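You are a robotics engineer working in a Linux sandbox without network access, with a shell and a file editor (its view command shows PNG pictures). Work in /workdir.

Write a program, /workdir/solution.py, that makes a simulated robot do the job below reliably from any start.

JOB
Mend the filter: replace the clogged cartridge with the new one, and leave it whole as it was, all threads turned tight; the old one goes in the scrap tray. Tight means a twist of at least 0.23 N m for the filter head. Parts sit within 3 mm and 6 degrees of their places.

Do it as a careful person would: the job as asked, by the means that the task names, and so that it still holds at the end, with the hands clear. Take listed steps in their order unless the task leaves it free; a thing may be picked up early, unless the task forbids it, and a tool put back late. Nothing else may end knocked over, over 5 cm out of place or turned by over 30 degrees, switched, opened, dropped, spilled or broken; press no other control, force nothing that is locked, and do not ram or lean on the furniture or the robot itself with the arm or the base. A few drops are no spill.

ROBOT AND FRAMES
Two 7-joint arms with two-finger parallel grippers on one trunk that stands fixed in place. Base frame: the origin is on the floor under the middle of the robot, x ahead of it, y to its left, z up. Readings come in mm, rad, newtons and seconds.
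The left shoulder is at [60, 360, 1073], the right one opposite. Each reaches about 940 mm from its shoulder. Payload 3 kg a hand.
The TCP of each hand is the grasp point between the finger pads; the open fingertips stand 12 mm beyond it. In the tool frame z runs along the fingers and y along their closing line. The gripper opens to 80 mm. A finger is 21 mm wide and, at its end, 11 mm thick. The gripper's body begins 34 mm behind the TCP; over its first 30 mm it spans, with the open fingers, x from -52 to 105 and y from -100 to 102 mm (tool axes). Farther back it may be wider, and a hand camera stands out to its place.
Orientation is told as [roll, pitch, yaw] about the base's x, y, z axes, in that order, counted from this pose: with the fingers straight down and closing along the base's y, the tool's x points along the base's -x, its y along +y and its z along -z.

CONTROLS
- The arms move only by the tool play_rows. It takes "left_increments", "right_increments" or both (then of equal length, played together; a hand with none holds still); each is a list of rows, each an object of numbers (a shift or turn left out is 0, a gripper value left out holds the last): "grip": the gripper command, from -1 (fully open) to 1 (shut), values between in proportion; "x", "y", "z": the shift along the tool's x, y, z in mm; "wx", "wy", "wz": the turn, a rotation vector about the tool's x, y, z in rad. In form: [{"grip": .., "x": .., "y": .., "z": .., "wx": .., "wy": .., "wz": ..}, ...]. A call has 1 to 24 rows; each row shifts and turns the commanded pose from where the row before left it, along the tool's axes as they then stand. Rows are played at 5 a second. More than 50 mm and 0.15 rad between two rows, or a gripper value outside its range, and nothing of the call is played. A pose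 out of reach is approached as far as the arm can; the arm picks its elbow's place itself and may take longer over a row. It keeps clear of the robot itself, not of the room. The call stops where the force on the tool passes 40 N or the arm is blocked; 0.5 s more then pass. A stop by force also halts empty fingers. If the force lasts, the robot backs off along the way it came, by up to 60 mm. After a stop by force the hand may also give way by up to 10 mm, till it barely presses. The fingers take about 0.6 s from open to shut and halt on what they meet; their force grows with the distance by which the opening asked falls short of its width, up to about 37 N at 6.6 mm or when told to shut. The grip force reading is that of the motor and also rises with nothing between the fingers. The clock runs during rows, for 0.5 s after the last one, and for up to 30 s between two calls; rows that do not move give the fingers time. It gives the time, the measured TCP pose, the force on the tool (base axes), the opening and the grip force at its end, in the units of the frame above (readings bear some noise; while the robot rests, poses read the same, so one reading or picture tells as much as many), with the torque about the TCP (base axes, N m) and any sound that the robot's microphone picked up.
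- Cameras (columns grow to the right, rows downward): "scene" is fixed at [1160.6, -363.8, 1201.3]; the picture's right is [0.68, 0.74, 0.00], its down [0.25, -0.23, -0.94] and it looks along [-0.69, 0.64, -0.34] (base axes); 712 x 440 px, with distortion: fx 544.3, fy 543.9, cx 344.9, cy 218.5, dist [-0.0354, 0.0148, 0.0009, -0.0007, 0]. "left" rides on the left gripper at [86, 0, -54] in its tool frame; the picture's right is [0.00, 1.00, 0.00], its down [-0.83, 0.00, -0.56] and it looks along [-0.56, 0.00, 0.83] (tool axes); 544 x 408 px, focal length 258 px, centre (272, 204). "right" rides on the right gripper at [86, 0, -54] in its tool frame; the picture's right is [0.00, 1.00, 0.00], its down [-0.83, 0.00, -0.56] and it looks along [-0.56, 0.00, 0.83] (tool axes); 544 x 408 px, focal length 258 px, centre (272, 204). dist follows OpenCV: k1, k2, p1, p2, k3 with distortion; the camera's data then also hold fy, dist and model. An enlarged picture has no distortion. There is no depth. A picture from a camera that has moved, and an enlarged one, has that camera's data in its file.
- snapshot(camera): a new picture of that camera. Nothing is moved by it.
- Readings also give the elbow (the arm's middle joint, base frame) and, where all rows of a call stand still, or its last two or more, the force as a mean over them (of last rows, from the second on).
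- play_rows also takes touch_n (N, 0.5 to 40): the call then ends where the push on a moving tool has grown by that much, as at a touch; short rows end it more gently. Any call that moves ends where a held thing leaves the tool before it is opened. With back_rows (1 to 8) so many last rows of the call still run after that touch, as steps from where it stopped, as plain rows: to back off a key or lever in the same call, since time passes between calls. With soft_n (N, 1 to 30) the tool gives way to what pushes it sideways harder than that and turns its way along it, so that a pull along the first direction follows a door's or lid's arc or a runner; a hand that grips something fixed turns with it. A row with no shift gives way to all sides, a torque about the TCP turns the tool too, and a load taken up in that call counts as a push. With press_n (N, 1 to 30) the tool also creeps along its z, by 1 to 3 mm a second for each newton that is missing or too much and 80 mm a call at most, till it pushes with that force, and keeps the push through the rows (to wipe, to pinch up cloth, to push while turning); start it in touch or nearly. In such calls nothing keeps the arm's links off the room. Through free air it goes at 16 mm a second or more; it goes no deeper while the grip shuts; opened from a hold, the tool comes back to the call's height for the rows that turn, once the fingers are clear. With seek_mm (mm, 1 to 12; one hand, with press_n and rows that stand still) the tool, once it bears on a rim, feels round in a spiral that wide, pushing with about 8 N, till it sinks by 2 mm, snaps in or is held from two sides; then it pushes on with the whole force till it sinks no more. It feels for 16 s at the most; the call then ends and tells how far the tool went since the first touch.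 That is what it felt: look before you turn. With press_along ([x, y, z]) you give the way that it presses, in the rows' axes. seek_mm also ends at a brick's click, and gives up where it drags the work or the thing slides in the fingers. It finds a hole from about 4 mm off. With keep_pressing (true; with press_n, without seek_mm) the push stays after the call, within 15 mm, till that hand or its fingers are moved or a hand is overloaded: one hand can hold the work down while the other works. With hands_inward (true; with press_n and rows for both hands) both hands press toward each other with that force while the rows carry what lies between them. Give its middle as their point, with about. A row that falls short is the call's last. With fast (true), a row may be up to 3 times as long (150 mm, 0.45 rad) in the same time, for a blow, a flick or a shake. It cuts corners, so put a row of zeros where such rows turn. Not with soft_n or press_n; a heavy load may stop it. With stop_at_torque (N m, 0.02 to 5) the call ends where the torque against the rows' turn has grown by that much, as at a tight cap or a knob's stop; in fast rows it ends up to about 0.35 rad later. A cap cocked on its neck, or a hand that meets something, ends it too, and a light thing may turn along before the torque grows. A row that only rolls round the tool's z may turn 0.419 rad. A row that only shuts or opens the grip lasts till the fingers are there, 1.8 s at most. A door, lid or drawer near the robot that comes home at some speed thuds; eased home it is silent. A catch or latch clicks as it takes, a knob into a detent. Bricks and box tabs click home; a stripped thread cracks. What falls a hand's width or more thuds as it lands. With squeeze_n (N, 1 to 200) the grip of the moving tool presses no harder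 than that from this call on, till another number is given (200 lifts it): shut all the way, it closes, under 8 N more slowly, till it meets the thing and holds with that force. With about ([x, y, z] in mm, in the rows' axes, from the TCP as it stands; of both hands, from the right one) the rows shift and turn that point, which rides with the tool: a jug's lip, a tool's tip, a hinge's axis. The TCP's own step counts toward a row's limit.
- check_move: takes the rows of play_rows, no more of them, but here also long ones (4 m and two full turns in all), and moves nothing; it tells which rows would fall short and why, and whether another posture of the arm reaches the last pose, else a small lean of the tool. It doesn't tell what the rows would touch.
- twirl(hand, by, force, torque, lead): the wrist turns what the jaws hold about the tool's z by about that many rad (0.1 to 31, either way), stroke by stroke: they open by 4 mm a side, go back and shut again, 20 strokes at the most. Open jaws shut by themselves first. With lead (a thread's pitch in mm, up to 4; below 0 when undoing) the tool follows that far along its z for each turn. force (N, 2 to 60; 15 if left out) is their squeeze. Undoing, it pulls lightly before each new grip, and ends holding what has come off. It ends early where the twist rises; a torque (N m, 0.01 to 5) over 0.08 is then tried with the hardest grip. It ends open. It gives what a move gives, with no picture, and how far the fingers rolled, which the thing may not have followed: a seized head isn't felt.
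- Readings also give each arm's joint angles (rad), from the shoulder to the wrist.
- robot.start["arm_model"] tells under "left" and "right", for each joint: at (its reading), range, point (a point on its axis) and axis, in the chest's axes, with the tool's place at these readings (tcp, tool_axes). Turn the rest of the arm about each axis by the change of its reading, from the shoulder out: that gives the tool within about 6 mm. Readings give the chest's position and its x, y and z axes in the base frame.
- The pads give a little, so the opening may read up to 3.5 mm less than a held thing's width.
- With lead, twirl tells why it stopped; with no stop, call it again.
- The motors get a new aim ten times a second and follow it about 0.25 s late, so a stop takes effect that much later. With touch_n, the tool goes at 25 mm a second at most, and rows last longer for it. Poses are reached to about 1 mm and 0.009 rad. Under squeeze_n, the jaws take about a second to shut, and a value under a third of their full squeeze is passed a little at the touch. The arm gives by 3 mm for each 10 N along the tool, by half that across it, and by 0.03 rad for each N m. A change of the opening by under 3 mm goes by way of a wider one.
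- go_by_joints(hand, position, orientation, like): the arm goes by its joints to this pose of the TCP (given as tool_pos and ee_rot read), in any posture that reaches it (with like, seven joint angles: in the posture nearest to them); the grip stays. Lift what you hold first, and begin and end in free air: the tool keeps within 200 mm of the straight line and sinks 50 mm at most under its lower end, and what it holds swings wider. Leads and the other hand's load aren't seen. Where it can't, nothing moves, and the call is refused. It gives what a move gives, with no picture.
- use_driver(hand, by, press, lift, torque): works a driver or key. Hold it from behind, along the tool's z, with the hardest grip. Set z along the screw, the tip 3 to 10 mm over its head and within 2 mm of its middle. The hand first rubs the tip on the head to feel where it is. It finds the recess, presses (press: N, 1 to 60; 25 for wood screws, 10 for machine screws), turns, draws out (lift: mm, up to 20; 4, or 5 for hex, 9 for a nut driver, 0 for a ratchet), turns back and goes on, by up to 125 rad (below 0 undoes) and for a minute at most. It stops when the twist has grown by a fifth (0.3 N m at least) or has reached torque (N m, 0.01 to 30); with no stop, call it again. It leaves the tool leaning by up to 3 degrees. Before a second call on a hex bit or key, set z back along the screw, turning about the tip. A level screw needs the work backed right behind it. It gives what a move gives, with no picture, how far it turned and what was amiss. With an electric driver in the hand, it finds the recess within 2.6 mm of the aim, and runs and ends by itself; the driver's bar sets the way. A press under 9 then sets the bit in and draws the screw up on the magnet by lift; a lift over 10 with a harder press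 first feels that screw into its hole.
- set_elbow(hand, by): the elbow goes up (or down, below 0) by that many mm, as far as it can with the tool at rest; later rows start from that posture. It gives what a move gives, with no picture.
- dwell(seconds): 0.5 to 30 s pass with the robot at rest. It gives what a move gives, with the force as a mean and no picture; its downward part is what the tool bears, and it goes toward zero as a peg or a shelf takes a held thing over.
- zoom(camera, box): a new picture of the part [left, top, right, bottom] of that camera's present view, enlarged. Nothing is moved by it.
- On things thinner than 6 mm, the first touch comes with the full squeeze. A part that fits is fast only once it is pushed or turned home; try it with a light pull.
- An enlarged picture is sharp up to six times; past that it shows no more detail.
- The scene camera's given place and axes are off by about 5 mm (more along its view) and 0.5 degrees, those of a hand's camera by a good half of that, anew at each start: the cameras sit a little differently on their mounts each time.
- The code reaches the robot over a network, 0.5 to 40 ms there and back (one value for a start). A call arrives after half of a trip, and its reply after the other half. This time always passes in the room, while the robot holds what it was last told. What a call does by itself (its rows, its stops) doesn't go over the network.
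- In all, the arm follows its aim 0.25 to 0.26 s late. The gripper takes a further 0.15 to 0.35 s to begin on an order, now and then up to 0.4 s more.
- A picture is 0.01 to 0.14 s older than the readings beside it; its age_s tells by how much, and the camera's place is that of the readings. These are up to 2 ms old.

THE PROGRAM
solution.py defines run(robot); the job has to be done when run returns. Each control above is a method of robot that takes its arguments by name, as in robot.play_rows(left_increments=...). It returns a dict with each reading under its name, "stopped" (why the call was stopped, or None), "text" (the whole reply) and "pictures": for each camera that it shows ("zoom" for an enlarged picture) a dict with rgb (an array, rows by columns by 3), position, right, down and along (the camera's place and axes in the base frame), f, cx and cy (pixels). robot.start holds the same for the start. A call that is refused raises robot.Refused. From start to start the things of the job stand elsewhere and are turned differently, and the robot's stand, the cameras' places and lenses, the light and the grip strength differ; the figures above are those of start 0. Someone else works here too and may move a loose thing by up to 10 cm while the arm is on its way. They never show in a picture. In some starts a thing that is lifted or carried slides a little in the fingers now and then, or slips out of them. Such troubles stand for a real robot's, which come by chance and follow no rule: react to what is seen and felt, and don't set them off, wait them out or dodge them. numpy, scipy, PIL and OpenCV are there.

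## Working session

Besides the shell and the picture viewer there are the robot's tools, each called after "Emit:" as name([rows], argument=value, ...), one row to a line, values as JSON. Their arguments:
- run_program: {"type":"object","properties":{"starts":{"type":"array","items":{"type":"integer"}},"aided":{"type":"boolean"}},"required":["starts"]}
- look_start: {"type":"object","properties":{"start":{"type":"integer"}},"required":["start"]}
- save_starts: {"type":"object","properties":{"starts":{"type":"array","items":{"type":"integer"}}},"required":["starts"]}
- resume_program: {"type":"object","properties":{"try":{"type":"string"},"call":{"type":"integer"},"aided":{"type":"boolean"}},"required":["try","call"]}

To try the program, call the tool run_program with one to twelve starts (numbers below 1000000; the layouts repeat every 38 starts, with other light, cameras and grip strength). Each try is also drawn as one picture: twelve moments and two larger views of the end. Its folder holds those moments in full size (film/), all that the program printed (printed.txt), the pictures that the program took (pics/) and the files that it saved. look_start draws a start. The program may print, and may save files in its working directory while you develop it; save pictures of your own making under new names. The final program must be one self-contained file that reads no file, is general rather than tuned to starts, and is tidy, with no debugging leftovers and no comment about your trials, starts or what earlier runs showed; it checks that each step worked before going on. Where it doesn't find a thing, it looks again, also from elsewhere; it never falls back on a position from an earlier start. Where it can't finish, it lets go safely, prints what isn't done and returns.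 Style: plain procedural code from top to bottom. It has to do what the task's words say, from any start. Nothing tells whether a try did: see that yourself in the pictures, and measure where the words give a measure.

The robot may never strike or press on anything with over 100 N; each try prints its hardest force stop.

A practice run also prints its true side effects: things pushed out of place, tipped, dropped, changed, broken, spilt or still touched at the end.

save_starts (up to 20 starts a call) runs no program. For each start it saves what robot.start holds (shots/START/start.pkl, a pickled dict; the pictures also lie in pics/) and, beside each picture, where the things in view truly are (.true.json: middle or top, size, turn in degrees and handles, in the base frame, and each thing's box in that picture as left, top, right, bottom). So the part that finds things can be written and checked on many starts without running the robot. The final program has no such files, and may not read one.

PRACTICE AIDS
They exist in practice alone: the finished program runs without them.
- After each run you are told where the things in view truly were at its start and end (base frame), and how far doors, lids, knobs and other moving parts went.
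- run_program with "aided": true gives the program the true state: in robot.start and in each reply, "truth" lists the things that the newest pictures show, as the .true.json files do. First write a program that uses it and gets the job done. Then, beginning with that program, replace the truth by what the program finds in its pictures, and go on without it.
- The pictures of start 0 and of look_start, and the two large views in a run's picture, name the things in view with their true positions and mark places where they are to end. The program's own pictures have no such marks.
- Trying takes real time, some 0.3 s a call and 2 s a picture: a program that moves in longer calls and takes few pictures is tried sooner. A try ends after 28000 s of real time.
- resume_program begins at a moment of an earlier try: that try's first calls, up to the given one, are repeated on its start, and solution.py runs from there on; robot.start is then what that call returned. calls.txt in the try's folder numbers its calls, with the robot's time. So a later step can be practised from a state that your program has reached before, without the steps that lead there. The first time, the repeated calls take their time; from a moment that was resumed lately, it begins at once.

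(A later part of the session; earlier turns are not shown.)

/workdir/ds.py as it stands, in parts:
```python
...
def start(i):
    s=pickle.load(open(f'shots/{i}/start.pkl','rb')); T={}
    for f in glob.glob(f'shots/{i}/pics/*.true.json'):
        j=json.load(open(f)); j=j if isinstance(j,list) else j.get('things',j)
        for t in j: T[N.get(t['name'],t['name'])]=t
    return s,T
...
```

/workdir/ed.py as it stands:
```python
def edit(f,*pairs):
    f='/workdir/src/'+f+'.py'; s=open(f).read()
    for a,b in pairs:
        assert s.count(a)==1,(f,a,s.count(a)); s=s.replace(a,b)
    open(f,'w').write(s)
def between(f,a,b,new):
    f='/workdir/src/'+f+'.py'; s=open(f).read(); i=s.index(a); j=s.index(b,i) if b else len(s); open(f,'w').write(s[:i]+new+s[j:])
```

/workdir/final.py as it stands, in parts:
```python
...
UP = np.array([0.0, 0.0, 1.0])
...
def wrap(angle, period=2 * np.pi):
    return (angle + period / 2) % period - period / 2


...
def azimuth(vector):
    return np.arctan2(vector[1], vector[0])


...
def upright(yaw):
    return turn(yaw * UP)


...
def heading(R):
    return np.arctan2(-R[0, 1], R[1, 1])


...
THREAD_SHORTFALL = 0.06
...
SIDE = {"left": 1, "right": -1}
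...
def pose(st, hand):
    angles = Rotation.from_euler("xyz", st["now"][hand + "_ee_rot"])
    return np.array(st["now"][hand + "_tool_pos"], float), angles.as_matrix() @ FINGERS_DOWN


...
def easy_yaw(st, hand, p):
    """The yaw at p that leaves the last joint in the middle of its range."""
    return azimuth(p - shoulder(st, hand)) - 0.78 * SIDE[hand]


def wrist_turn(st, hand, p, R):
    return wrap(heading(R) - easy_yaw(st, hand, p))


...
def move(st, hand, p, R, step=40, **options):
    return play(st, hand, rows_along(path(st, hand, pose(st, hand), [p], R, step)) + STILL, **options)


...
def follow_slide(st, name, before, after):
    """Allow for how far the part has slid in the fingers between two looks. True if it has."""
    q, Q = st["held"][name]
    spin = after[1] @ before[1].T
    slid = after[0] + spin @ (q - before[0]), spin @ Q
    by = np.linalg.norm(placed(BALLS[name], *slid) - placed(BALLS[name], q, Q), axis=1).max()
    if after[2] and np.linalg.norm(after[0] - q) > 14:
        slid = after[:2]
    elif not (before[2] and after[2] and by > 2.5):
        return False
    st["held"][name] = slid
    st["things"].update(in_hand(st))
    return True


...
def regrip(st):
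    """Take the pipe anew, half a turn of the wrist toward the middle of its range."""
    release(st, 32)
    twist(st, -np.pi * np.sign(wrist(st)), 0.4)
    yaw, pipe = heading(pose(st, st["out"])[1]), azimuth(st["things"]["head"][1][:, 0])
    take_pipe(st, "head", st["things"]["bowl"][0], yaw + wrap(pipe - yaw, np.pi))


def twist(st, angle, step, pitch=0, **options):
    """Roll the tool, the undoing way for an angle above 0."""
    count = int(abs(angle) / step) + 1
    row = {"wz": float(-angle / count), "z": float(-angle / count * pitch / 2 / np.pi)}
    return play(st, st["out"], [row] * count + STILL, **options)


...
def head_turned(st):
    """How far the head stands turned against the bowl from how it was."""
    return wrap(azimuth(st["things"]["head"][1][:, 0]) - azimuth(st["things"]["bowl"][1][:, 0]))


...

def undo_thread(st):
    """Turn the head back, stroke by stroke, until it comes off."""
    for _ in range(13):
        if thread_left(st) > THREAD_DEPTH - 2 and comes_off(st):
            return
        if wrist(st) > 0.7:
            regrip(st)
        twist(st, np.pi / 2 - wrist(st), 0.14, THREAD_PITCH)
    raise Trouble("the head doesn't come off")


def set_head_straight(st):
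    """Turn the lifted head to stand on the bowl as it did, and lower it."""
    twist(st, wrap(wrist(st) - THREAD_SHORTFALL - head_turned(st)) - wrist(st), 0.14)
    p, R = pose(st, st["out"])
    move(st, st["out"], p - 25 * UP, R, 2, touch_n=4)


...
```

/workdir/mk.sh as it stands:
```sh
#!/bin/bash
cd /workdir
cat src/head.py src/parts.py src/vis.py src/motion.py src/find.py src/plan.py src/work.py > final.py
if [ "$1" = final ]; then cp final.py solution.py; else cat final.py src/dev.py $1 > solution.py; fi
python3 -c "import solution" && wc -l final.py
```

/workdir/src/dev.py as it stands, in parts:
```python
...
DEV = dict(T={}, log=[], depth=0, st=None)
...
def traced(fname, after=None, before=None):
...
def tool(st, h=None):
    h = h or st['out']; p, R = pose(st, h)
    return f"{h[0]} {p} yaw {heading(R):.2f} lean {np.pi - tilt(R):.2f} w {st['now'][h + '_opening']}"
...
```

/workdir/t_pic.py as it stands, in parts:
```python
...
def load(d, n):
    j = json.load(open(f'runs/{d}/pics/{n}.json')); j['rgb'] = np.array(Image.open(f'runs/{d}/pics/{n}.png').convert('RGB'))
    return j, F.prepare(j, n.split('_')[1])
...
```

```bash
cd /workdir && grep -l "near the other arm" runs/0[34]*/out.txt | tr '\n' ' '; echo; for f in $(grep -l "near the other arm" runs/0[34]*/verbose.txt | tail -8); do echo $f; grep -B2 -m1 "near the other arm" $f | cut -c1-400; done; echo; grep -h "clamp [lr] \[" runs/04[0-7]*/out.txt | sed -E 's/.*clamp ([lr]) \[ *([0-9.]+) +([-0-9.]+).*elbows ([0-9]+)/\1 \3 \4/' | awk '{y=($1=="l")?$2:-$2; print int(y/20)*20}' | sort -n | uniq -c
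```

```text
runs/032_start70/out.txt runs/036_start146/out.txt runs/040_start164/out.txt runs/042_start184/out.txt runs/047_start214/out.txt 
runs/032_start70/verbose.txt
559.0 right 1 {'grip': 1.0}  | l [630.8, 167.2, 824.6] 0.007 F[-0.45, -0.17, 0.18] M[0.06, -0.05, -0.04] w54.4 e[ 226.  156. 1272.] q7 -2.988 | r [632.1, 167.2, 908.0] 3.053 F[-0.2, 0.43, 0.23] M[-0.01, 0.03, 0.0] w24.1 e[ 317. -188. 1178.] q7 -2.122 
564.4 right 24 {'wz': 1.6} {'press_n': 4, 'stop_at_torque': 0.17} | l [630.7, 167.1, 824.5] 0.002 F[-0.01, -1.03, 0.03] M[0.01, -0.11, 0.01] w54.4 e[ 226.  156. 1272.] q7 -2.988 | r [632.8, 167.9, 907.1] 1.454 F[-0.2, 1.22, 3.95] M[-0.09, 0.09, -0.03] w24.1 e[ 304. -172. 1185.] q7 -0.607 
568.8 right 23 {'wz': 1.53} {'press_n': 4, 'stop_at_torque': 0.17} | l [630.5, 167.0, 824.6] 0.007 F[-0.2, -1.5, 0.5] M[0.04, 0.09, 0.03] w54.4 e[ 222.  156. 1268.] q7 -2.988 | r [633.3, 167.4, 906.7] 0.138 F[0.9, 0.7, 0.0] M[0.03, -0.19, -0.03] w24.1 e[ 291. -159. 1191.] q7 0.635 stopped in row 20 (left hand): the arm was blocked (arm near the other arm); the commanded
runs/036_start146/verbose.txt
563.5 right 1 {'grip': 1.0}  | l [626.5, 171.9, 823.4] -0.003 F[-0.58, -0.6, 0.39] M[-0.02, 0.03, 0.03] w54.8 e[ 222.  157. 1270.] q7 -2.976 | r [628.9, 172.2, 906.8] 3.06 F[0.27, 0.92, 0.52] M[0.05, 0.01, -0.01] w23.8 e[ 318. -188. 1174.] q7 -2.119 
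568.9 right 24 {'wz': 1.6} {'press_n': 4, 'stop_at_torque': 0.17} | l [626.3, 171.9, 823.5] -0.014 F[-0.99, -2.4, 1.19] M[0.25, -0.2, -0.08] w54.8 e[ 222.  157. 1270.] q7 -2.976 | r [628.3, 172.1, 906.2] 1.464 F[1.88, 2.63, 3.96] M[-0.05, 0.13, 0.04] w23.8 e[ 302. -172. 1184.] q7 -0.602 
573.1 right 23 {'wz': 1.53} {'press_n': 4, 'stop_at_torque': 0.17} | l [626.3, 171.9, 823.4] -0.007 F[1.3, -0.4, 0.7] M[-0.15, 0.35, 0.01] w54.8 e[ 222.  157. 1270.] q7 -2.976 | r [628.8, 172.0, 905.7] 0.202 F[-2.1, -0.8, 2.0] M[-0.08, -0.09, 0.01] w23.8 e[ 290. -158. 1186.] q7 0.588 stopped in row 19 (left hand): the arm was blocked (arm near the other arm); the commanded
runs/040_start164/verbose.txt
487.4 right 1 {'grip': 1.0}  | l [579.1, 181.8, 823.8] 0.038 F[0.25, 1.43, 0.26] M[-0.03, 0.09, -0.01] w54.5 e[ 202.  161. 1286.] q7 -2.964 | r [582.5, 181.7, 910.4] 3.126 F[0.0, -1.59, 0.89] M[-0.06, -0.03, -0.02] w24.2 e[ 282. -172. 1226.] q7 -2.222 
492.6 right 24 {'wz': 1.6} {'press_n': 4, 'stop_at_torque': 0.17} | l [579.2, 181.6, 823.8] 0.035 F[0.85, 3.19, 0.71] M[-0.09, 0.14, -0.05] w54.5 e[ 202.  161. 1286.] q7 -2.964 | r [582.1, 181.2, 909.8] 1.525 F[-1.64, -3.41, 3.96] M[-0.09, -0.01, 0.02] w24.2 e[ 276. -168. 1228.] q7 -0.642 
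496.2 right 23 {'wz': 1.54} {'press_n': 4, 'stop_at_torque': 0.17} | l [579.1, 181.3, 823.8] 0.035 F[0.5, 0.9, 2.1] M[-0.12, 0.13, -0.04] w54.5 e[ 202.  161. 1286.] q7 -2.964 | r [581.7, 181.1, 909.4] 0.502 F[-1.7, -3.4, 2.4] M[-0.06, -0.04, 0.01] w24.2 e[ 276. -168. 1228.] q7 0.382 stopped in row 16 (left hand): the arm was blocked (arm near the other arm); the commanded
runs/042_start184/verbose.txt
672.6 right 1 {'grip': 1.0}  | l [631.7, 171.1, 824.4] 0.003 F[0.42, 1.67, 0.12] M[-0.19, -0.02, 0.01] w54.5 e[ 225.  161. 1270.] q7 -2.991 | r [633.2, 171.4, 906.6] 3.063 F[-0.23, -1.65, 0.35] M[-0.01, 0.0, 0.02] w23.9 e[ 320. -183. 1170.] q7 -2.135 
678.0 right 24 {'wz': 1.6} {'press_n': 4, 'stop_at_torque': 0.17} | l [630.6, 170.0, 824.7] -0.005 F[-2.29, 1.43, 0.1] M[-0.14, 0.08, -0.05] w54.5 e[ 223.  158. 1271.] q7 -2.993 | r [633.3, 171.5, 906.1] 1.463 F[2.65, -1.55, 3.96] M[-0.1, -0.01, 0.05] w23.9 e[ 303. -171. 1180.] q7 -0.606 
682.8 right 23 {'wz': 1.54} {'press_n': 4, 'stop_at_torque': 0.17} | l [630.2, 170.2, 824.7] 0.014 F[0.3, 1.2, 0.9] M[-0.07, -0.24, 0.01] w54.7 e[ 223.  157. 1270.] q7 -2.991 | r [634.4, 170.2, 905.5] -0.021 F[1.0, -0.7, 1.9] M[0.0, 0.24, -0.01] w23.9 e[ 290. -159. 1184.] q7 0.81 stopped in row 22 (left hand): the arm was blocked (arm near the other arm); the commanded
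runs/047_start214/verbose.txt
586.0 right 17 {'wz': 1.11} {'press_n': 4, 'stop_at_torque': 0.17} | l [532.1, 168.5, 824.1] -0.019 F[6.28, -1.85, 0.04] M[0.04, 0.31, -0.02] w54.5 e[ 183.  158. 1300.] q7 -2.988 | r [536.3, 168.3, 910.2] 0.017 F[-5.7, 2.11, 3.48] M[0.2, 0.1, 0.03] w23.9 e[ 279. -209. 1261.] q7 1.021 
588.0 right 1 {}  | l [530.4, 169.5, 823.6] 0.004 F[2.32, -0.93, 0.47] M[-0.05, -0.13, -0.05] w54.5 e[ 181.  157. 1302.] q7 -2.981 | r [535.5, 167.8, 910.1] 0.017 F[-1.31, 0.81, 0.53] M[0.0, -0.02, -0.04] w39.9 e[ 280. -208. 1258.] q7 1.021 
589.4 right 5 {'x': 0.03, 'y': 0.05, 'z': -32.0}  | l [530.1, 169.8, 823.6] -0.003 F[-0.7, -0.8, 1.3] M[-0.05, -0.07, 0.0] w54.5 e[ 181.  157. 1302.] q7 -2.981 | r [538.4, 166.1, 923.3] 0.017 F[-0.8, -0.5, 1.2] M[0.01, -0.03, -0.01] w39.9 e[ 287. -217. 1258.] q7 1.052 stopped in row 3 (left hand): the arm was blocked (arm near the other arm); the commanded 

     16 -100
     26 -80
      7 -60
     17 -40
     30 -20
      1 0
      8 100
     13 120
      7 140
     10 160
      9 180
```

```bash
cd /workdir && python3 - <<'E'
from ed import *
edit('work',('''    """Allow for how far the part has slid in the fingers between two looks. True if it has."""
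    q, Q = st["held"][name]
    spin = after[1] @ before[1].T
''','''    """Allow for how far the part has slid in the fingers between two looks. True if it has.

    A turn of a few degrees is within what a single view gets wrong.
    """
    q, Q = st["held"][name]
    spin = after[1] @ before[1].T
    if Rotation.from_matrix(spin).magnitude() < 0.12:
        spin = np.eye(3)
'''))
E
./mk.sh
```

```text
1522 final.py
```

Emit:
run_program(starts=[221,222,223,224,225,226,227,228,229,230,231,232], aided=true)

```text
start 221: the program ran to its end; ended at 760 s after 393 calls; force stops 0; side effects: none; picture: runs/048_start221/film.png
truly, at the start (base frame, mm): filter bowl middle [692.0, 124.0, 819.0], turned -137.0 degrees; new cartridge middle [638.0, 30.0, 830.0], turned -39.0 degrees; filter head middle [692.0, 124.0, 879.0], turned -137.0 degrees; tray top [660.0, -115.0, 784.0], turned 0.0 degrees; scrap tray middle [660.0, -115.0, 792.0], turned 0.0 degrees; lid middle [880.0, 350.0, 828.0], turned -90.0 degrees
truly, at the end (base frame, mm): filter bowl middle [691.0, 123.0, 819.0], turned -136.0 degrees; new cartridge middle [691.0, 123.0, 835.0], turned -38.0 degrees; filter head middle [691.0, 123.0, 879.0], turned -137.0 degrees; clogged cartridge middle [658.0, -115.0, 834.0], turned -134.0 degrees; tray top [660.0, -115.0, 784.0], turned 0.0 degrees
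truly, parts that move: right upper drawer slides from 0 (shut) to 410 (open) mm: 0 at the start, 0 to 0 on the way, 0 at the end; counter cupboard door turns from 0 (shut) to 105 (open) degrees: 0 at the start, 0 to 0 on the way, 0 at the end
Trouble: the filter head isn't felt where it was seen

start 222: the program ran to its end; ended at 709 s after 372 calls; force stops 0; side effects: none; picture: runs/048_start222/film.png
truly, at the start (base frame, mm): filter bowl middle [687.0, 168.0, 819.0], turned -95.0 degrees; new cartridge middle [824.0, 110.0, 830.0], turned -101.0 degrees; filter head middle [687.0, 168.0, 879.0], turned -95.0 degrees; tray top [661.0, -5.0, 784.0], turned -170.0 degrees; scrap tray middle [661.0, -5.0, 792.0], turned -170.0 degrees; lid middle [930.0, 350.0, 828.0], turned -90.0 degrees
truly, at the end (base frame, mm): filter bowl middle [686.0, 168.0, 819.0], turned -90.0 degrees; filter head middle [686.0, 168.0, 879.0], turned -95.0 degrees; clogged cartridge middle [658.0, -5.0, 834.0], turned -85.0 degrees; tray top [661.0, -5.0, 784.0], turned -170.0 degrees
truly, parts that move: right upper drawer slides from 0 (shut) to 410 (open) mm: 0 at the start, 0 to 0 on the way, 0 at the end; counter cupboard door turns from 0 (shut) to 105 (open) degrees: 0 at the start, 0 to 0 on the way, 0 at the end

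start 223: the program ran to its end; ended at 695 s after 374 calls; force stops 0; side effects: none; picture: runs/048_start223/film.png
truly, at the start (base frame, mm): filter bowl middle [771.0, 205.0, 819.0], turned -81.0 degrees; new cartridge middle [762.0, 86.0, 830.0], turned 63.0 degrees; filter head middle [771.0, 205.0, 879.0], turned -81.0 degrees; tray top [647.0, 80.0, 784.0], turned -84.0 degrees; scrap tray middle [647.0, 80.0, 792.0], turned -84.0 degrees
truly, at the end (base frame, mm): filter bowl middle [771.0, 205.0, 819.0], turned -81.0 degrees; filter head middle [771.0, 205.0, 879.0], turned -81.0 degrees; clogged cartridge middle [644.0, 81.0, 834.0], turned -67.0 degrees; tray top [647.0, 80.0, 784.0], turned -84.0 degrees
truly, parts that move: right upper drawer slides from 0 (shut) to 410 (open) mm: 0 at the start, 0 to 0 on the way, 0 at the end; counter cupboard door turns from 0 (shut) to 105 (open) degrees: 0 at the start, 0 to 0 on the way, 0 at the end

start 224: the program ran to its end; ended at 722 s after 372 calls; force stops 0; side effects: none; picture: runs/048_start224/film.png
truly, at the start (base frame, mm): filter bowl middle [755.0, -82.0, 819.0], turned -68.0 degrees; new cartridge middle [767.0, 33.0, 830.0], turned 87.0 degrees; filter head middle [755.0, -82.0, 879.0], turned -68.0 degrees; tray top [810.0, -215.0, 784.0], turned 0.0 degrees; scrap tray middle [810.0, -215.0, 792.0], turned 0.0 degrees
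truly, at the end (base frame, mm): filter bowl middle [754.0, -83.0, 819.0], turned -69.0 degrees; new cartridge middle [754.0, -83.0, 835.0], turned 83.0 degrees; filter head middle [754.0, -83.0, 879.0], turned -68.0 degrees; clogged cartridge middle [808.0, -215.0, 834.0], turned -68.0 degrees; tray top [810.0, -215.0, 784.0], turned 0.0 degrees
truly, parts that move: counter cupboard door turns from 0 (shut) to 105 (open) degrees: 0 at the start, 0 to 0 on the way, 0 at the end; right upper drawer slides from 0 (shut) to 410 (open) mm: 0 at the start, 0 to 0 on the way, 0 at the end
Trouble: the filter head isn't felt where it was seen

start 225: the program ran to its end; ended at 682 s after 351 calls; force stops 0; side effects: none; picture: runs/048_start225/film.png
truly, at the start (base frame, mm): filter bowl middle [782.0, -37.0, 819.0], turned -40.0 degrees; new cartridge middle [845.0, 145.0, 830.0], turned 92.0 degrees; filter head middle [782.0, -37.0, 879.0], turned -40.0 degrees; tray top [710.0, -165.0, 784.0], turned 0.0 degrees; scrap tray middle [710.0, -165.0, 792.0], turned 0.0 degrees
truly, at the end (base frame, mm): filter bowl middle [783.0, -37.0, 819.0], turned -41.0 degrees; filter head middle [783.0, -37.0, 879.0], turned -39.0 degrees; clogged cartridge middle [708.0, -166.0, 834.0], turned 0.0 degrees; tray top [710.0, -165.0, 784.0], turned 0.0 degrees
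truly, parts that move: counter cupboard door turns from 0 (shut) to 105 (open) degrees: 0 at the start, 0 to 0 on the way, 0 at the end; right upper drawer slides from 0 (shut) to 410 (open) mm: 0 at the start, 0 to 0 on the way, 0 at the end

start 226: the program ran to its end; ended at 1213 s after 623 calls; force stops 0; side effects: none; picture: runs/048_start226/film.png
truly, at the start (base frame, mm): filter bowl middle [751.0, 68.0, 819.0], turned -30.0 degrees; new cartridge middle [655.0, 223.0, 830.0], turned -78.0 degrees; filter head middle [751.0, 68.0, 879.0], turned -30.0 degrees; tray top [632.0, 36.0, 784.0], turned -90.0 degrees; scrap tray middle [632.0, 36.0, 792.0], turned -90.0 degrees; lid middle [880.0, 350.0, 828.0], turned -90.0 degrees; body butter jar middle [880.0, 350.0, 805.0], turned -90.0 degrees
truly, at the end (base frame, mm): filter bowl middle [750.0, 68.0, 819.0], turned -28.0 degrees; filter head middle [750.0, 68.0, 879.0], turned -30.0 degrees; clogged cartridge middle [629.0, 36.0, 834.0], turned -48.0 degrees; tray top [632.0, 36.0, 784.0], turned -90.0 degrees
truly, parts that move: right upper drawer slides from 0 (shut) to 410 (open) mm: 0 at the start, 0 to 0 on the way, 0 at the end; counter cupboard door turns from 0 (shut) to 105 (open) degrees: 0 at the start, 0 to 0 on the way, 0 at the end
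Trouble: the filter head isn't felt where it was seen
Trouble: the hand doesn't get where it should be

start 227: the program ran to its end; ended at 676 s after 341 calls; force stops 0; side effects: none; picture: runs/048_start227/film.png
truly, at the start (base frame, mm): filter bowl middle [808.0, 77.0, 819.0], turned -22.0 degrees; new cartridge middle [844.0, 177.0, 830.0], turned -123.0 degrees; filter head middle [808.0, 77.0, 879.0], turned -22.0 degrees; tray top [710.0, -65.0, 784.0], turned 0.0 degrees; scrap tray middle [710.0, -65.0, 792.0], turned 0.0 degrees
truly, at the end (base frame, mm): filter bowl middle [808.0, 78.0, 819.0], turned -23.0 degrees; filter head middle [808.0, 78.0, 879.0], turned -21.0 degrees; clogged cartridge middle [708.0, -63.0, 834.0], turned -23.0 degrees; tray top [710.0, -65.0, 784.0], turned 0.0 degrees
truly, parts that move: counter cupboard door turns from 0 (shut) to 105 (open) degrees: 0 at the start, 0 to 0 on the way, 0 at the end; right upper drawer slides from 0 (shut) to 410 (open) mm: 0 at the start, 0 to 0 on the way, 0 at the end

start 228: the program ran to its end; ended at 743 s after 383 calls; force stops 0; side effects: none; picture: runs/048_start228/film.png
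truly, at the start (base frame, mm): filter bowl middle [656.0, 282.0, 819.0], turned -55.0 degrees; new cartridge middle [811.0, 323.0, 830.0], turned -14.0 degrees; filter head middle [656.0, 282.0, 879.0], turned -55.0 degrees; tray top [710.0, -15.0, 784.0], turned 0.0 degrees; scrap tray middle [710.0, -15.0, 792.0], turned 0.0 degrees
truly, at the end (base frame, mm): filter bowl middle [656.0, 283.0, 819.0], turned -55.0 degrees; filter head middle [656.0, 283.0, 879.0], turned -55.0 degrees; clogged cartridge middle [709.0, -17.0, 834.0], turned -67.0 degrees; tray top [710.0, -15.0, 784.0], turned 0.0 degrees
truly, parts that move: right upper drawer slides from 0 (shut) to 410 (open) mm: 0 at the start, 0 to 0 on the way, 0 at the end; counter cupboard door turns from 0 (shut) to 105 (open) degrees: 0 at the start, 0 to 0 on the way, 0 at the end

start 229: the program ran to its end; ended at 776 s after 423 calls; force stops 0; side effects: none; picture: runs/048_start229/film.png
truly, at the start (base frame, mm): filter bowl middle [769.0, 91.0, 819.0], turned -71.0 degrees; new cartridge middle [858.0, 28.0, 830.0], turned -85.0 degrees; filter head middle [769.0, 91.0, 879.0], turned -71.0 degrees; tray top [782.0, -110.0, 784.0], turned 111.0 degrees; scrap tray middle [782.0, -110.0, 792.0], turned 111.0 degrees
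truly, at the end (base frame, mm): filter bowl middle [769.0, 92.0, 819.0], turned -72.0 degrees; filter head middle [769.0, 92.0, 879.0], turned -70.0 degrees; clogged cartridge middle [781.0, -111.0, 834.0], turned -66.0 degrees; tray top [782.0, -110.0, 784.0], turned 111.0 degrees
truly, parts that move: right upper drawer slides from 0 (shut) to 410 (open) mm: 0 at the start, 0 to 0 on the way, 0 at the end; counter cupboard door turns from 0 (shut) to 105 (open) degrees: 0 at the start, 0 to 0 on the way, 0 at the end
Trouble: a part slipped out of the fingers
Trouble: a part slipped out of the fingers

start 230: the program ran to its end; ended at 679 s after 357 calls; force stops 0; side effects: none; picture: runs/048_start230/film.png
truly, at the start (base frame, mm): filter bowl middle [600.0, -10.0, 819.0], turned -34.0 degrees; new cartridge middle [725.0, -96.0, 830.0], turned -124.0 degrees; filter head middle [600.0, -10.0, 879.0], turned -34.0 degrees; tray top [610.0, -215.0, 784.0], turned 0.0 degrees; scrap tray middle [610.0, -215.0, 792.0], turned 0.0 degrees; lid middle [830.0, 250.0, 828.0], turned -90.0 degrees
truly, at the end (base frame, mm): filter bowl middle [599.0, -12.0, 819.0], turned -34.0 degrees; filter head middle [599.0, -12.0, 879.0], turned -34.0 degrees; clogged cartridge middle [607.0, -214.0, 834.0], turned -45.0 degrees; tray top [610.0, -215.0, 784.0], turned 0.0 degrees; scrap tray middle [610.0, -215.0, 792.0], turned 0.0 degrees
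truly, parts that move: right upper drawer slides from 0 (shut) to 410 (open) mm: 0 at the start, 0 to 0 on the way, 0 at the end; counter cupboard door turns from 0 (shut) to 105 (open) degrees: 0 at the start, 0 to 0 on the way, 0 at the end

start 231: the program ran to its end; ended at 711 s after 369 calls; force stops 0; side effects: none; picture: runs/048_start231/film.png
truly, at the start (base frame, mm): filter bowl middle [686.0, 142.0, 819.0], turned -95.0 degrees; new cartridge middle [692.0, 42.0, 830.0], turned -28.0 degrees; filter head middle [686.0, 142.0, 879.0], turned -95.0 degrees; tray top [685.0, -90.0, 784.0], turned -2.0 degrees; scrap tray middle [685.0, -90.0, 792.0], turned -2.0 degrees
truly, at the end (base frame, mm): filter bowl middle [689.0, 142.0, 819.0], turned -94.0 degrees; new cartridge middle [690.0, 142.0, 835.0], turned -27.0 degrees; filter head middle [689.0, 142.0, 879.0], turned -95.0 degrees; clogged cartridge middle [682.0, -89.0, 834.0], turned -97.0 degrees; tray top [685.0, -90.0, 784.0], turned -2.0 degrees
truly, parts that move: right upper drawer slides from 0 (shut) to 410 (open) mm: 0 at the start, 0 to 0 on the way, 0 at the end; counter cupboard door turns from 0 (shut) to 105 (open) degrees: 0 at the start, 0 to 0 on the way, 0 at the end
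Trouble: a part slipped out of the fingers

start 232: the program ran to its end; ended at 685 s after 347 calls; force stops 0; side effects: none; picture: runs/048_start232/film.png
truly, at the start (base frame, mm): filter bowl middle [726.0, 118.0, 819.0], turned -128.0 degrees; new cartridge middle [577.0, 282.0, 830.0], turned -142.0 degrees; filter head middle [726.0, 118.0, 879.0], turned -128.0 degrees; tray top [554.0, 86.0, 784.0], turned 108.0 degrees; lid middle [830.0, 400.0, 828.0], turned -90.0 degrees; body butter jar middle [830.0, 400.0, 805.0], turned -90.0 degrees; scrap tray middle [554.0, 86.0, 792.0], turned 108.0 degrees; hairbrush middle [910.0, 279.0, 800.0], turned 172.0 degrees
truly, at the end (base frame, mm): filter bowl middle [727.0, 119.0, 819.0], turned -129.0 degrees; filter head middle [727.0, 119.0, 879.0], turned -127.0 degrees; clogged cartridge middle [554.0, 85.0, 834.0], turned -113.0 degrees; tray top [554.0, 86.0, 784.0], turned 108.0 degrees
truly, parts that move: right upper drawer slides from 0 (shut) to 410 (open) mm: 0 at the start, 0 to 0 on the way, 0 at the end; counter cupboard door turns from 0 (shut) to 105 (open) degrees: 0 at the start, 0 to 0 on the way, 0 at the end
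```

```bash
cd /workdir && grep -c "isn't felt" runs/04[0-8]*/out.txt | grep -v ":0"; for s in 221 224 226; do echo == $s; grep -B9 -A7 "!! " runs/048_start$s/out.txt | cut -c1-260; done
```

```text
runs/042_start182/out.txt:1
runs/042_start184/out.txt:1
runs/048_start221/out.txt:1
runs/048_start224/out.txt:1
runs/048_start226/out.txt:1
== 221
 373.2   seize new l [638.8  29.7 869.7] yaw -0.39 lean 0.00 w 41.1 dz 0.7 
 373.2   route to [582.2 100.1 874.7] n 12 z [11, 11, 97, 97] 
 379.7   slide #30 new [581.3 100.8 932.6] err [ 0.3 -0.2 -0.4] tilt 0/0 True True [0.7 0.4 0. ] [-0.1  1.7 -0.1] 
 379.7   locate #[30] bowl [583.  101.4 819. ] err [ 1.  -0.6 -0. ] tilt 0/0 [0.44] 
 389.3   release l [582.8 100.  874.5] yaw -0.39 lean 0.00 w 41.1 ['new [582.5 100.2 834.8]']
 393.6   locate #[31] new [583.3 100.2 835. ] err [ 1.3 -0.8 -0. ] tilt 0/0 [0.94] 
 393.6   locate #[31] bowl [582.6 101.5 819. ] err [ 0.6 -0.5 -0. ] tilt 0/0 [0.49] 
 393.6  shift head on_the_bowl
 402.7   locate #[32] head [656.2 179.4 836. ] err [ 0.2 -0.6  0. ] dyaw 0.4 tilt 0/0 [0.88] 
 415.9   !! seize Trouble("the filter head isn't felt where it was seen")
 415.9  AT l [656.3 178.8 829. ] yaw -2.42 lean 0.00 w 40.0 #34 bowl [582.0, 102.0, 819.0] y-137.0 t0 | new [582.0, 101.0, 835.0] y-39.0 t0 | head [712.0, 191.0, 814.0] y-133.0 t0 | tray [660.0, -115.0, 792.0] y0.0 t0 | old [658.0, -115.0, 834.0] y-134.0 t0
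 415.9  let_go 
 421.4  look_over 
 425.6   locate #[36] head NOT FOUND [0.0] 
 429.1   locate #[36, 37] head [714.4 190.2 836. ] err [ 2.4 -0.8 -0. ] dyaw -0.4 tilt 0/0 [0.0, 0.84, 0.81, 0.91, 0.83, 0.81, 0.91, 0.48, 0.54, 0.42, 0.26, 0.44, 0.36, 0.45, 0.39, 0.04, 0.08, 0.12, 0.09, 0.08, 0.11, 0.23, 0.14, 0.11, 0.12, 0.14, 0.21, 0.21, 0
 441.5   locate #[38] tray [ 658.8 -115.3  792.5] err [-1.2 -0.3  0.5] dyaw 0.2 tilt 0/0 [0.99] 
 447.4   locate #[39] new [582.5 100.2 835. ] err [ 0.5 -0.8 -0. ] tilt 0/0 [1.0] 
== 224
 348.1   seize new r [766.4  33.2 869.5] yaw 0.39 lean 0.25 w 40.9 dz 0.8 
 348.1   route to [730.4 -60.7 874.5] n 14 z [12, 12, 12, 97, 97] 
 354.6   slide #30 new [733.6 -61.1 931.7] err [-0.4 -0.1 -0.3] tilt 0/0 True True [-0.2  0.9 -0.2] [ 1.2  0.7 -0.4] 
 354.6   locate #[30] bowl [730.5 -60.9 818.7] err [-1.5 -0.9 -0.3] tilt 0/0 [0.57] 
 365.3   release r [730.4 -61.1 874.3] yaw 0.39 lean 0.25 w 40.9 ['new [731.2 -60.7 834.5]']
 369.4   locate #[31] new [731.  -61.1 834.7] err [-0.  -0.1 -0.3] tilt 0/0 [1.0] 
 369.4   locate #[31] bowl [728.4 -61.3 818.7] err [-2.6 -1.3 -0.3] tilt 0/0 [0.69] 
 369.4  shift head on_the_bowl
 378.4   locate #[32] head [ 744.6 -332.8  835.7] err [-0.4  0.1 -0.3] dyaw 0.3 tilt 0/0 [0.89] 
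 388.4   !! seize Trouble("the filter head isn't felt where it was seen")
 388.4  AT r [ 744.2 -333.   828.1] yaw 1.96 lean 0.01 w 40.1 #34 bowl [731.0, -60.0, 819.0] y-67.0 t0 | new [731.0, -61.0, 835.0] y87.0 t0 | head [837.0, -352.0, 814.0] y-71.0 t0 | tray [810.0, -215.0, 792.0] y0.0 t0 | old [808.0, -215.0, 834.0] y-68.0 t0
 388.4  let_go 
 393.8  look_over 
 397.5   locate #[36] head NOT FOUND [0.0] 
 401.0   locate #[36, 37] head [ 837.2 -352.8  835.7] err [ 0.2 -0.9 -0.3] dyaw 1.5 tilt 0/0 [0.0, 0.86, 0.89, 0.77, 0.86, 0.9, 0.77, 0.86, 0.89, 0.77, 0.25, 0.87, 0.87, 0.83, 0.47, 0.44, 0.33, 0.18, 0.14, 0.08, 0.14, 0.18, 0.11, 0.21, 0.22, 0.23, 0.16, 0.22, 
 410.2   locate #[38] tray [ 807.3 -214.8  792.2] err [-2.7  0.2  0.2] dyaw 0.1 tilt 0/0 [0.94] 
 412.4   locate #[39] new [730.6 -61.  834.7] err [-0.4 -0.  -0.3] tilt 0/0 [1.0] 
== 226
 385.8   seize new l [655.7 224.  868.8] yaw -0.39 lean 0.00 w 40.6 dz 0.1 
 385.8   route to [582.9 191.5 873.8] n 9 z [11, 97, 97] 
 391.3   slide #30 new [581.9 189.6 928.6] err [-0.1  0.6 -0.4] tilt 0/0 True True [0.6 0.  5.7] [-0.1  0.9  0.1] SLID
 391.3   locate #[30] bowl [582.4 191.3 818.7] err [-0.6 -0.7 -0.3] tilt 0/0 [0.57] 
 404.2   release l [582.6 192.5 879.4] yaw -0.39 lean 0.01 w 40.6 ['new [582.  192.9 834.6]']
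 408.4   locate #[31] new [582.4 192.2 834.7] err [ 0.4 -0.8 -0.3] tilt 0/0 [0.98] 
 408.4   locate #[31] bowl [581.5 192.  818.7] err [-0.5 -0.  -0.3] tilt 0/0 [0.57] 
 408.4  shift head on_the_bowl
 419.8   locate #[32] head [756.9 -51.5 835.7] err [ 0.9 -0.4 -0.3] dyaw 0.4 tilt 0/0 [0.88] 
 430.8   !! seize Trouble("the filter head isn't felt where it was seen")
 430.8  AT r [756.2 -51.2 828.7] yaw -0.52 lean 0.00 w 39.8 #34 bowl [582.0, 192.0, 819.0] y-30.0 t0 | new [582.0, 193.0, 835.0] y-79.0 t0 | head [769.0, 27.0, 814.0] y-24.0 t0 | tray [632.0, 36.0, 792.0] y-90.0 t0 | old [629.0, 36.0, 834.0] y-48.0 t0
 430.8  let_go 
 436.0  look_over 
 438.3   locate #[36] head NOT FOUND [0.0] 
 441.8   locate #[36, 37] head [769.3  27.6 835.7] err [ 0.3  0.6 -0.3] dyaw -3.1 tilt 0/0 [0.0, 0.75, 0.72, 0.78, 0.74, 0.71, 0.78, 0.4, 0.4, 0.39, 0.75, 0.71, 0.79, 0.11, 0.15, 0.11, 0.13, 0.11, 0.11, 0.3, 0.18, 0.16, 0.04, 0.3, 0.25, 0.28, 0.14, 0.12] [5s]
 454.1   locate #[38] tray [630.9  36.3 792.2] err [-1.1  0.3  0.2] dyaw -0.1 tilt 0/0 [0.88] 
 456.2   locate #[39] new [582.3 192.2 834.7] err [ 0.3 -0.8 -0.3] tilt 0/0 [0.98] 
--
 493.0   release l [582.7 192.2 910.8] yaw -0.58 lean 0.00 w 24.3 ['head [582.  192.7 908.5]']
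 496.9   locate #[46] head [582.4 192.4 907.9] err [ 0.3 -0.5 -1.1] dyaw -0.7 tilt 0/0 [0.86] 
 496.9  clamp head
 511.7   locate #[47] head [581.8 193.2 908.8] err [-0.1  0.2 -0.2] dyaw -0.5 tilt 0/0 [0.86] 
 521.9   locate #[49] head [581.5 193.9 907.8] err [-0.3 -0.3 -1.2] dyaw -0.0 tilt 1/0 [0.87] 
 532.2  clamp l [579.2 193.8 823.7] yaw 0.00 lean 1.43 w 55.1 elbows 384 
 532.2  tighten_thread turned -3.2 z 908.6
 540.1   STOP stopped in row 2 (right hand): it sank and bears again, or is held from two sides; the commanded pose is now the measure
 540.1   seek r [583.2 190.1 911.1] yaw 2.58 lean 0.01 w 23.9 turned -2.7
 580.3   !! seize Trouble("the hand doesn't get where it should be")
 580.3  AT r [582.6 194.  938.3] yaw 0.34 lean 0.00 w 40.1 #50 bowl [583.0, 192.0, 819.0] y-29.0 t0 | new [583.0, 192.0, 835.0] y-79.0 t0 | head [583.0, 192.0, 884.0] y0.0 t0 | tray [632.0, 36.0, 792.0] y-90.0 t0 | old [629.0, 36.0, 834.0] y-48.0 t0
 580.3  let_go 
 590.4  look_over 
 602.0   locate #[52] head [582.9 191.1 906.6] err [-0.4 -0.9  0.6] dyaw -0.4 tilt 1/0 [0.84] 
 604.1   locate #[53] tray [630.2  35.9 792.2] err [-1.8 -0.1  0.2] dyaw -0.2 tilt 0/0 [0.89] 
 605.4   locate #[54] old [629.3  35.6 833.7] err [ 0.3 -0.4 -0.3] tilt 0/0 [1.0] 
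 605.4  clamp head
```

```bash
cd /workdir && python3 -c "
import pickle,glob
s=pickle.load(open(sorted(glob.glob('shots/*/start.pkl'))[0],'rb'))
print(s['arm_model']['right']['range'])"; grep -n "wrist(st)\|easy_yaw" src/*.py | grep -v "^src/a_"; grep -H "clamp [lr] \[" runs/04[0-8]*/out.txt | sed -E 's/runs\/([^/]*).*clamp ([lr]) \[ *([0-9.]+) +([-0-9.]+).*elbows ([0-9]+)/\1 \2 \3 \4/' | awk '{y=($2=="l")?$4:-$4; if (y>125) print}' | sed 's/_start/ /' | awk '{print $2%38, $0}' | sort -n | awk '!s[$3]++'
```

```text
[[-2.86234, 2.86234], [-1.72788, 1.72788], [-2.86234, 2.86234], [0.10472, 3.03687], [-2.86234, 2.86234], [-0.57596, 3.12414], [-3.64774, 2.07694]]
src/find.py:13:    R = attitude(easy_yaw(st, hand, p) + swing * SIDE[hand])
src/find.py:123:    swing = wrist(st) - 1.3 * np.sign(wrist(st))
src/motion.py:29:def easy_yaw(st, hand, p):
src/motion.py:35:    return wrap(heading(R) - easy_yaw(st, hand, p))
src/motion.py:38:def wrist(st):
src/motion.py:53:    swing = (wrap(easy_yaw(st, hand, corners[-1]) - easy_yaw(st, hand, corners[0]))
src/work.py:206:    swing_to(st, turner, over, attitude(easy_yaw(st, turner, p)), ELBOW_OUT)
src/work.py:208:    yaw = easy_yaw(st, turner, p) + wrap(azimuth(R[:, 0]) - easy_yaw(st, turner, p), np.pi)
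src/work.py:245:    twist(st, -np.pi * np.sign(wrist(st)), 0.4)
src/work.py:292:        if wrist(st) > 0.7:
src/work.py:294:        twist(st, np.pi / 2 - wrist(st), 0.14, THREAD_PITCH)
src/work.py:300:    twist(st, wrap(wrist(st) - THREAD_SHORTFALL - head_turned(st)) - wrist(st), 0.14)
src/work.py:323:        if wrist(st) < -1.3:
src/work.py:325:        stopped = twist(st, max(-1.6, -1.6 - wrist(st)), 0.075, press_n=4, stop_at_torque=0.17)
0 043 190 l 630.4 132.2 
0 048 228 l 628.3 128.8 
6 040 158 l 577.5 189.3 
6 043 196 l 578. 191. 
8 040 160 l 580. 149.6 
8 043 198 l 580.5 151.9 
12 040 164 l 578.8 180.8 
12 046 202 l 579. 179.8 
19 041 171 l 629.1 130. 
19 046 209 l 626.3 128.6 
20 040 134 l 576.5 139.6 
20 041 172 l 579.8 161. 
20 046 210 l 578.6 150.2 
24 042 176 l 529.7 171.3 
24 047 214 l 529.5 169.1 
27 047 217 l 624.8 129.7 
32 042 184 l 626.7 170.3 
32 048 222 l 628.2 170.3 
33 042 185 r 624.3 -128.9 
33 048 223 r 629.1 -131.8 
36 043 188 l 575.4 188.2 
36 048 226 l 579.2 193.8 
```

```bash
cd /workdir && python3 - <<'E'
from ed import *
edit('motion',('''def wrist(st):
    return wrist_turn(st, st["out"], *pose(st, st["out"]))
''','''def middle_yaw(st, p):
    """The yaw in the middle of the working hand's strokes at p.

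    Far over on the holding hand's side it lies further round, to keep the camera off that hand's wrist.
    """
    side = SIDE.get(st["holder"], 0)
    return easy_yaw(st, st["out"], p) + side * np.clip(side * p[1] / 100 - 1, 0, 0.65)


def wrist(st):
    p, R = pose(st, st["out"])
    return wrap(heading(R) - middle_yaw(st, p))
'''))
edit('work',('''    yaw = easy_yaw(st, turner, p) + wrap(azimuth(R[:, 0]) - easy_yaw(st, turner, p), np.pi)
''','''    yaw = middle_yaw(st, p) + wrap(azimuth(R[:, 0]) - middle_yaw(st, p), np.pi)
'''),('''    """Turn the lifted head to stand on the bowl as it did, and lower it."""
    twist(st, wrap(wrist(st) - THREAD_SHORTFALL - head_turned(st)) - wrist(st), 0.14)
    p, R = pose(st, st["out"])
    move(st, st["out"], p - 25 * UP, R, 2, touch_n=4)
''','''    """Take the head off and set it on the bowl to stand as it did, in two turns if one is too wide for the wrist."""
    for _ in range(2):
        undo_thread(st)
        goal = wrap(wrist(st) - THREAD_SHORTFALL - head_turned(st))
        twist(st, np.clip(goal, -1.9, 1.9) - wrist(st), 0.14)
        p, R = pose(st, st["out"])
        move(st, st["out"], p - 25 * UP, R, 2, touch_n=4)
        if abs(goal) < 1.9:
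            return
        regrip(st)
'''),('''            undo_thread(st)
            set_head_straight(st)
''','''            set_head_straight(st)
'''))
E
cat > src/hook_yaw.py <<'E'

_otb = on_the_bowl
def on_the_bowl(st, name):
    (c, p, R), = _otb(st, name)
    a = DEV.setdefault('off', [2.0, -2.2, 3.0, 1.2, -1.4][int(abs(st['home'][0][1])) % 5])
    return [(c, p, upright(a) @ R)]
traced('set_head_straight', lambda st, r: f"off {DEV.get('off')} {tool(st)} wrist {wrist(st):.2f} turned {np.degrees(head_turned(st)):.1f}", lambda st: f"turned {np.degrees(head_turned(st)):.1f}")
traced('regrip', lambda st, r: f"wrist {wrist(st):.2f} yaw {heading(pose(st, st['out'])[1]):.2f} q7 {st['now'][st['out'] + '_joint angles'][6]}")
E
./mk.sh src/hook_yaw.py;  awk 'length>120' final.py
```

```text
1537 final.py
```

Emit:
run_program(starts=[226,214,184,164,196,223,172,233], aided=true)

```text
start 226: the program ran to its end; ended at 1191 s after 620 calls; force stops 0; side effects: none; picture: runs/049_start226/film.png
truly, at the start (base frame, mm): filter bowl middle [751.0, 68.0, 819.0], turned -30.0 degrees; new cartridge middle [655.0, 223.0, 830.0], turned -78.0 degrees; filter head middle [751.0, 68.0, 879.0], turned -30.0 degrees; tray top [632.0, 36.0, 784.0], turned -90.0 degrees; scrap tray middle [632.0, 36.0, 792.0], turned -90.0 degrees; lid middle [880.0, 350.0, 828.0], turned -90.0 degrees; body butter jar middle [880.0, 350.0, 805.0], turned -90.0 degrees
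truly, at the end (base frame, mm): filter bowl middle [750.0, 67.0, 819.0], turned 159.0 degrees; filter head middle [750.0, 67.0, 879.0], turned -30.0 degrees; clogged cartridge middle [630.0, 35.0, 834.0], turned -27.0 degrees; tray top [632.0, 36.0, 784.0], turned -90.0 degrees
truly, parts that move: right upper drawer slides from 0 (shut) to 410 (open) mm: 0 at the start, 0 to 0 on the way, 0 at the end; counter cupboard door turns from 0 (shut) to 105 (open) degrees: 0 at the start, 0 to 0 on the way, 0 at the end
Trouble: a part slipped out of the fingers
Trouble: the filter head isn't felt where it was seen

start 214: the program ran to its end; ended at 732 s after 359 calls; force stops 0; side effects: none; picture: runs/049_start214/film.png
truly, at the start (base frame, mm): filter bowl middle [703.0, 142.0, 819.0], turned -107.0 degrees; new cartridge middle [547.0, 39.0, 830.0], turned 36.0 degrees; filter head middle [703.0, 142.0, 879.0], turned -107.0 degrees; tray top [677.0, -22.0, 784.0], turned -140.0 degrees; scrap tray middle [677.0, -22.0, 792.0], turned -140.0 degrees
truly, at the end (base frame, mm): filter bowl middle [703.0, 143.0, 819.0], turned -111.0 degrees; filter head middle [703.0, 143.0, 879.0], turned -108.0 degrees; clogged cartridge middle [677.0, -24.0, 834.0], turned -113.0 degrees; tray top [677.0, -22.0, 784.0], turned -140.0 degrees
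truly, parts that move: right upper drawer slides from 0 (shut) to 410 (open) mm: 0 at the start, 0 to 0 on the way, 0 at the end; counter cupboard door turns from 0 (shut) to 105 (open) degrees: 0 at the start, 0 to 0 on the way, 0 at the end

start 184: the program ran to its end; ended at 1246 s after 637 calls; force stops 0; side effects: none; picture: runs/049_start184/film.png
truly, at the start (base frame, mm): filter bowl middle [687.0, 168.0, 819.0], turned -95.0 degrees; new cartridge middle [824.0, 110.0, 830.0], turned -101.0 degrees; filter head middle [687.0, 168.0, 879.0], turned -95.0 degrees; tray top [661.0, -5.0, 784.0], turned -170.0 degrees; scrap tray middle [661.0, -5.0, 792.0], turned -170.0 degrees
truly, at the end (base frame, mm): filter bowl middle [687.0, 168.0, 819.0], turned -91.0 degrees; filter head middle [687.0, 168.0, 879.0], turned -94.0 degrees; clogged cartridge middle [658.0, -5.0, 834.0], turned -103.0 degrees; tray top [661.0, -5.0, 784.0], turned -170.0 degrees
truly, parts that move: right upper drawer slides from 0 (shut) to 410 (open) mm: 0 at the start, 0 to 0 on the way, 0 at the end; counter cupboard door turns from 0 (shut) to 105 (open) degrees: 0 at the start, 0 to 0 on the way, 0 at the end
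Trouble: the filter head isn't felt where it was seen
Trouble: the filter head isn't felt where it was seen

start 164: the program ran to its end; ended at 976 s after 492 calls; force stops 0; side effects: none; picture: runs/049_start164/film.png
truly, at the start (base frame, mm): filter bowl middle [609.0, 274.0, 819.0], turned -93.0 degrees; new cartridge middle [742.0, 325.0, 830.0], turned 116.0 degrees; filter head middle [609.0, 274.0, 879.0], turned -93.0 degrees; tray top [744.0, 139.0, 784.0], turned 63.0 degrees; scrap tray middle [744.0, 139.0, 792.0], turned 63.0 degrees
truly, at the end (base frame, mm): filter bowl middle [610.0, 274.0, 819.0], turned -92.0 degrees; filter head middle [610.0, 274.0, 879.0], turned -94.0 degrees; clogged cartridge middle [742.0, 138.0, 834.0], turned -94.0 degrees; tray top [744.0, 139.0, 784.0], turned 63.0 degrees
truly, parts that move: right upper drawer slides from 0 (shut) to 410 (open) mm: 0 at the start, 0 to 0 on the way, 0 at the end; counter cupboard door turns from 0 (shut) to 105 (open) degrees: 0 at the start, 0 to 0 on the way, 0 at the end

start 196: the program ran to its end; ended at 931 s after 468 calls; force stops 0; side effects: none; picture: runs/049_start196/film.png
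truly, at the start (base frame, mm): filter bowl middle [598.0, 243.0, 819.0], turned -131.0 degrees; new cartridge middle [686.0, 254.0, 830.0], turned 106.0 degrees; filter head middle [598.0, 243.0, 879.0], turned -131.0 degrees; tray top [643.0, 61.0, 784.0], turned 106.0 degrees; scrap tray middle [643.0, 61.0, 792.0], turned 106.0 degrees
truly, at the end (base frame, mm): filter bowl middle [600.0, 242.0, 819.0], turned -132.0 degrees; filter head middle [600.0, 242.0, 879.0], turned -132.0 degrees; clogged cartridge middle [642.0, 62.0, 834.0], turned -136.0 degrees; tray top [643.0, 61.0, 784.0], turned 106.0 degrees
truly, parts that move: right upper drawer slides from 0 (shut) to 410 (open) mm: 0 at the start, 0 to 0 on the way, 0 at the end; counter cupboard door turns from 0 (shut) to 105 (open) degrees: 0 at the start, 0 to 0 on the way, 0 at the end
Trouble: stopped in row 2 (right hand): the arm was blocked (arm near the other arm); the commanded pose is now the measured one

start 223: the program ran to its end; ended at 728 s after 382 calls; force stops 0; side effects: none; picture: runs/049_start223/film.png
truly, at the start (base frame, mm): filter bowl middle [771.0, 205.0, 819.0], turned -81.0 degrees; new cartridge middle [762.0, 86.0, 830.0], turned 63.0 degrees; filter head middle [771.0, 205.0, 879.0], turned -81.0 degrees; tray top [647.0, 80.0, 784.0], turned -84.0 degrees; scrap tray middle [647.0, 80.0, 792.0], turned -84.0 degrees
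truly, at the end (base frame, mm): filter bowl middle [768.0, 205.0, 819.0], turned -82.0 degrees; filter head middle [768.0, 205.0, 879.0], turned -81.0 degrees; clogged cartridge middle [644.0, 79.0, 834.0], turned -67.0 degrees; tray top [647.0, 80.0, 784.0], turned -84.0 degrees
truly, parts that move: right upper drawer slides from 0 (shut) to 410 (open) mm: 0 at the start, 0 to 0 on the way, 0 at the end; counter cupboard door turns from 0 (shut) to 105 (open) degrees: 0 at the start, 0 to 0 on the way, 0 at the end

start 172: the program ran to its end; ended at 1295 s after 530 calls; force stops 0; side effects: none; picture: runs/049_start172/film.png
truly, at the start (base frame, mm): filter bowl middle [789.0, 53.0, 819.0], turned -71.0 degrees; new cartridge middle [743.0, 198.0, 830.0], turned 39.0 degrees; filter head middle [789.0, 53.0, 879.0], turned -71.0 degrees; tray top [652.0, 1.0, 784.0], turned -167.0 degrees; scrap tray middle [652.0, 1.0, 792.0], turned -167.0 degrees
truly, at the end (base frame, mm): filter bowl middle [631.0, 114.0, 809.0], turned 146.0 degrees; filter head middle [593.0, 58.0, 809.0], turned 146.0 degrees; clogged cartridge middle [656.0, -7.0, 834.0], turned -17.0 degrees; tray top [658.0, -14.0, 784.0], turned -160.0 degrees
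truly, parts that move: right upper drawer slides from 0 (shut) to 410 (open) mm: 0 at the start, 0 to 0 on the way, 0 at the end; counter cupboard door turns from 0 (shut) to 105 (open) degrees: 0 at the start, 0 to 0 on the way, 0 at the end
Trouble: a part slipped out of the fingers
Trouble: the new cartridge is nowhere to be seen
Trouble: the new cartridge is nowhere to be seen
Trouble: the new cartridge is nowhere to be seen
Trouble: the new cartridge is nowhere to be seen
Trouble: the new cartridge is nowhere to be seen
Trouble: the new cartridge is nowhere to be seen
Trouble: the new cartridge is nowhere to be seen
Not done: the filter is not screwed shut on the new cartridge
Not done: the filter is not back in its place

start 233: the program ran to its end; ended at 727 s after 372 calls; force stops 0; side effects: none; picture: runs/049_start233/film.png
truly, at the start (base frame, mm): filter bowl middle [729.0, 134.0, 819.0], turned -74.0 degrees; new cartridge middle [851.0, 203.0, 830.0], turned -51.0 degrees; filter head middle [729.0, 134.0, 879.0], turned -74.0 degrees; tray top [760.0, -65.0, 784.0], turned 0.0 degrees; scrap tray middle [760.0, -65.0, 792.0], turned 0.0 degrees
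truly, at the end (base frame, mm): filter bowl middle [729.0, 135.0, 819.0], turned -74.0 degrees; filter head middle [729.0, 135.0, 879.0], turned -75.0 degrees; clogged cartridge middle [758.0, -67.0, 834.0], turned -67.0 degrees; tray top [760.0, -65.0, 784.0], turned 0.0 degrees
truly, parts that move: counter cupboard door turns from 0 (shut) to 105 (open) degrees: 0 at the start, 0 to 0 on the way, 0 at the end; right upper drawer slides from 0 (shut) to 410 (open) mm: 0 at the start, 0 to 0 on the way, 0 at the end
```

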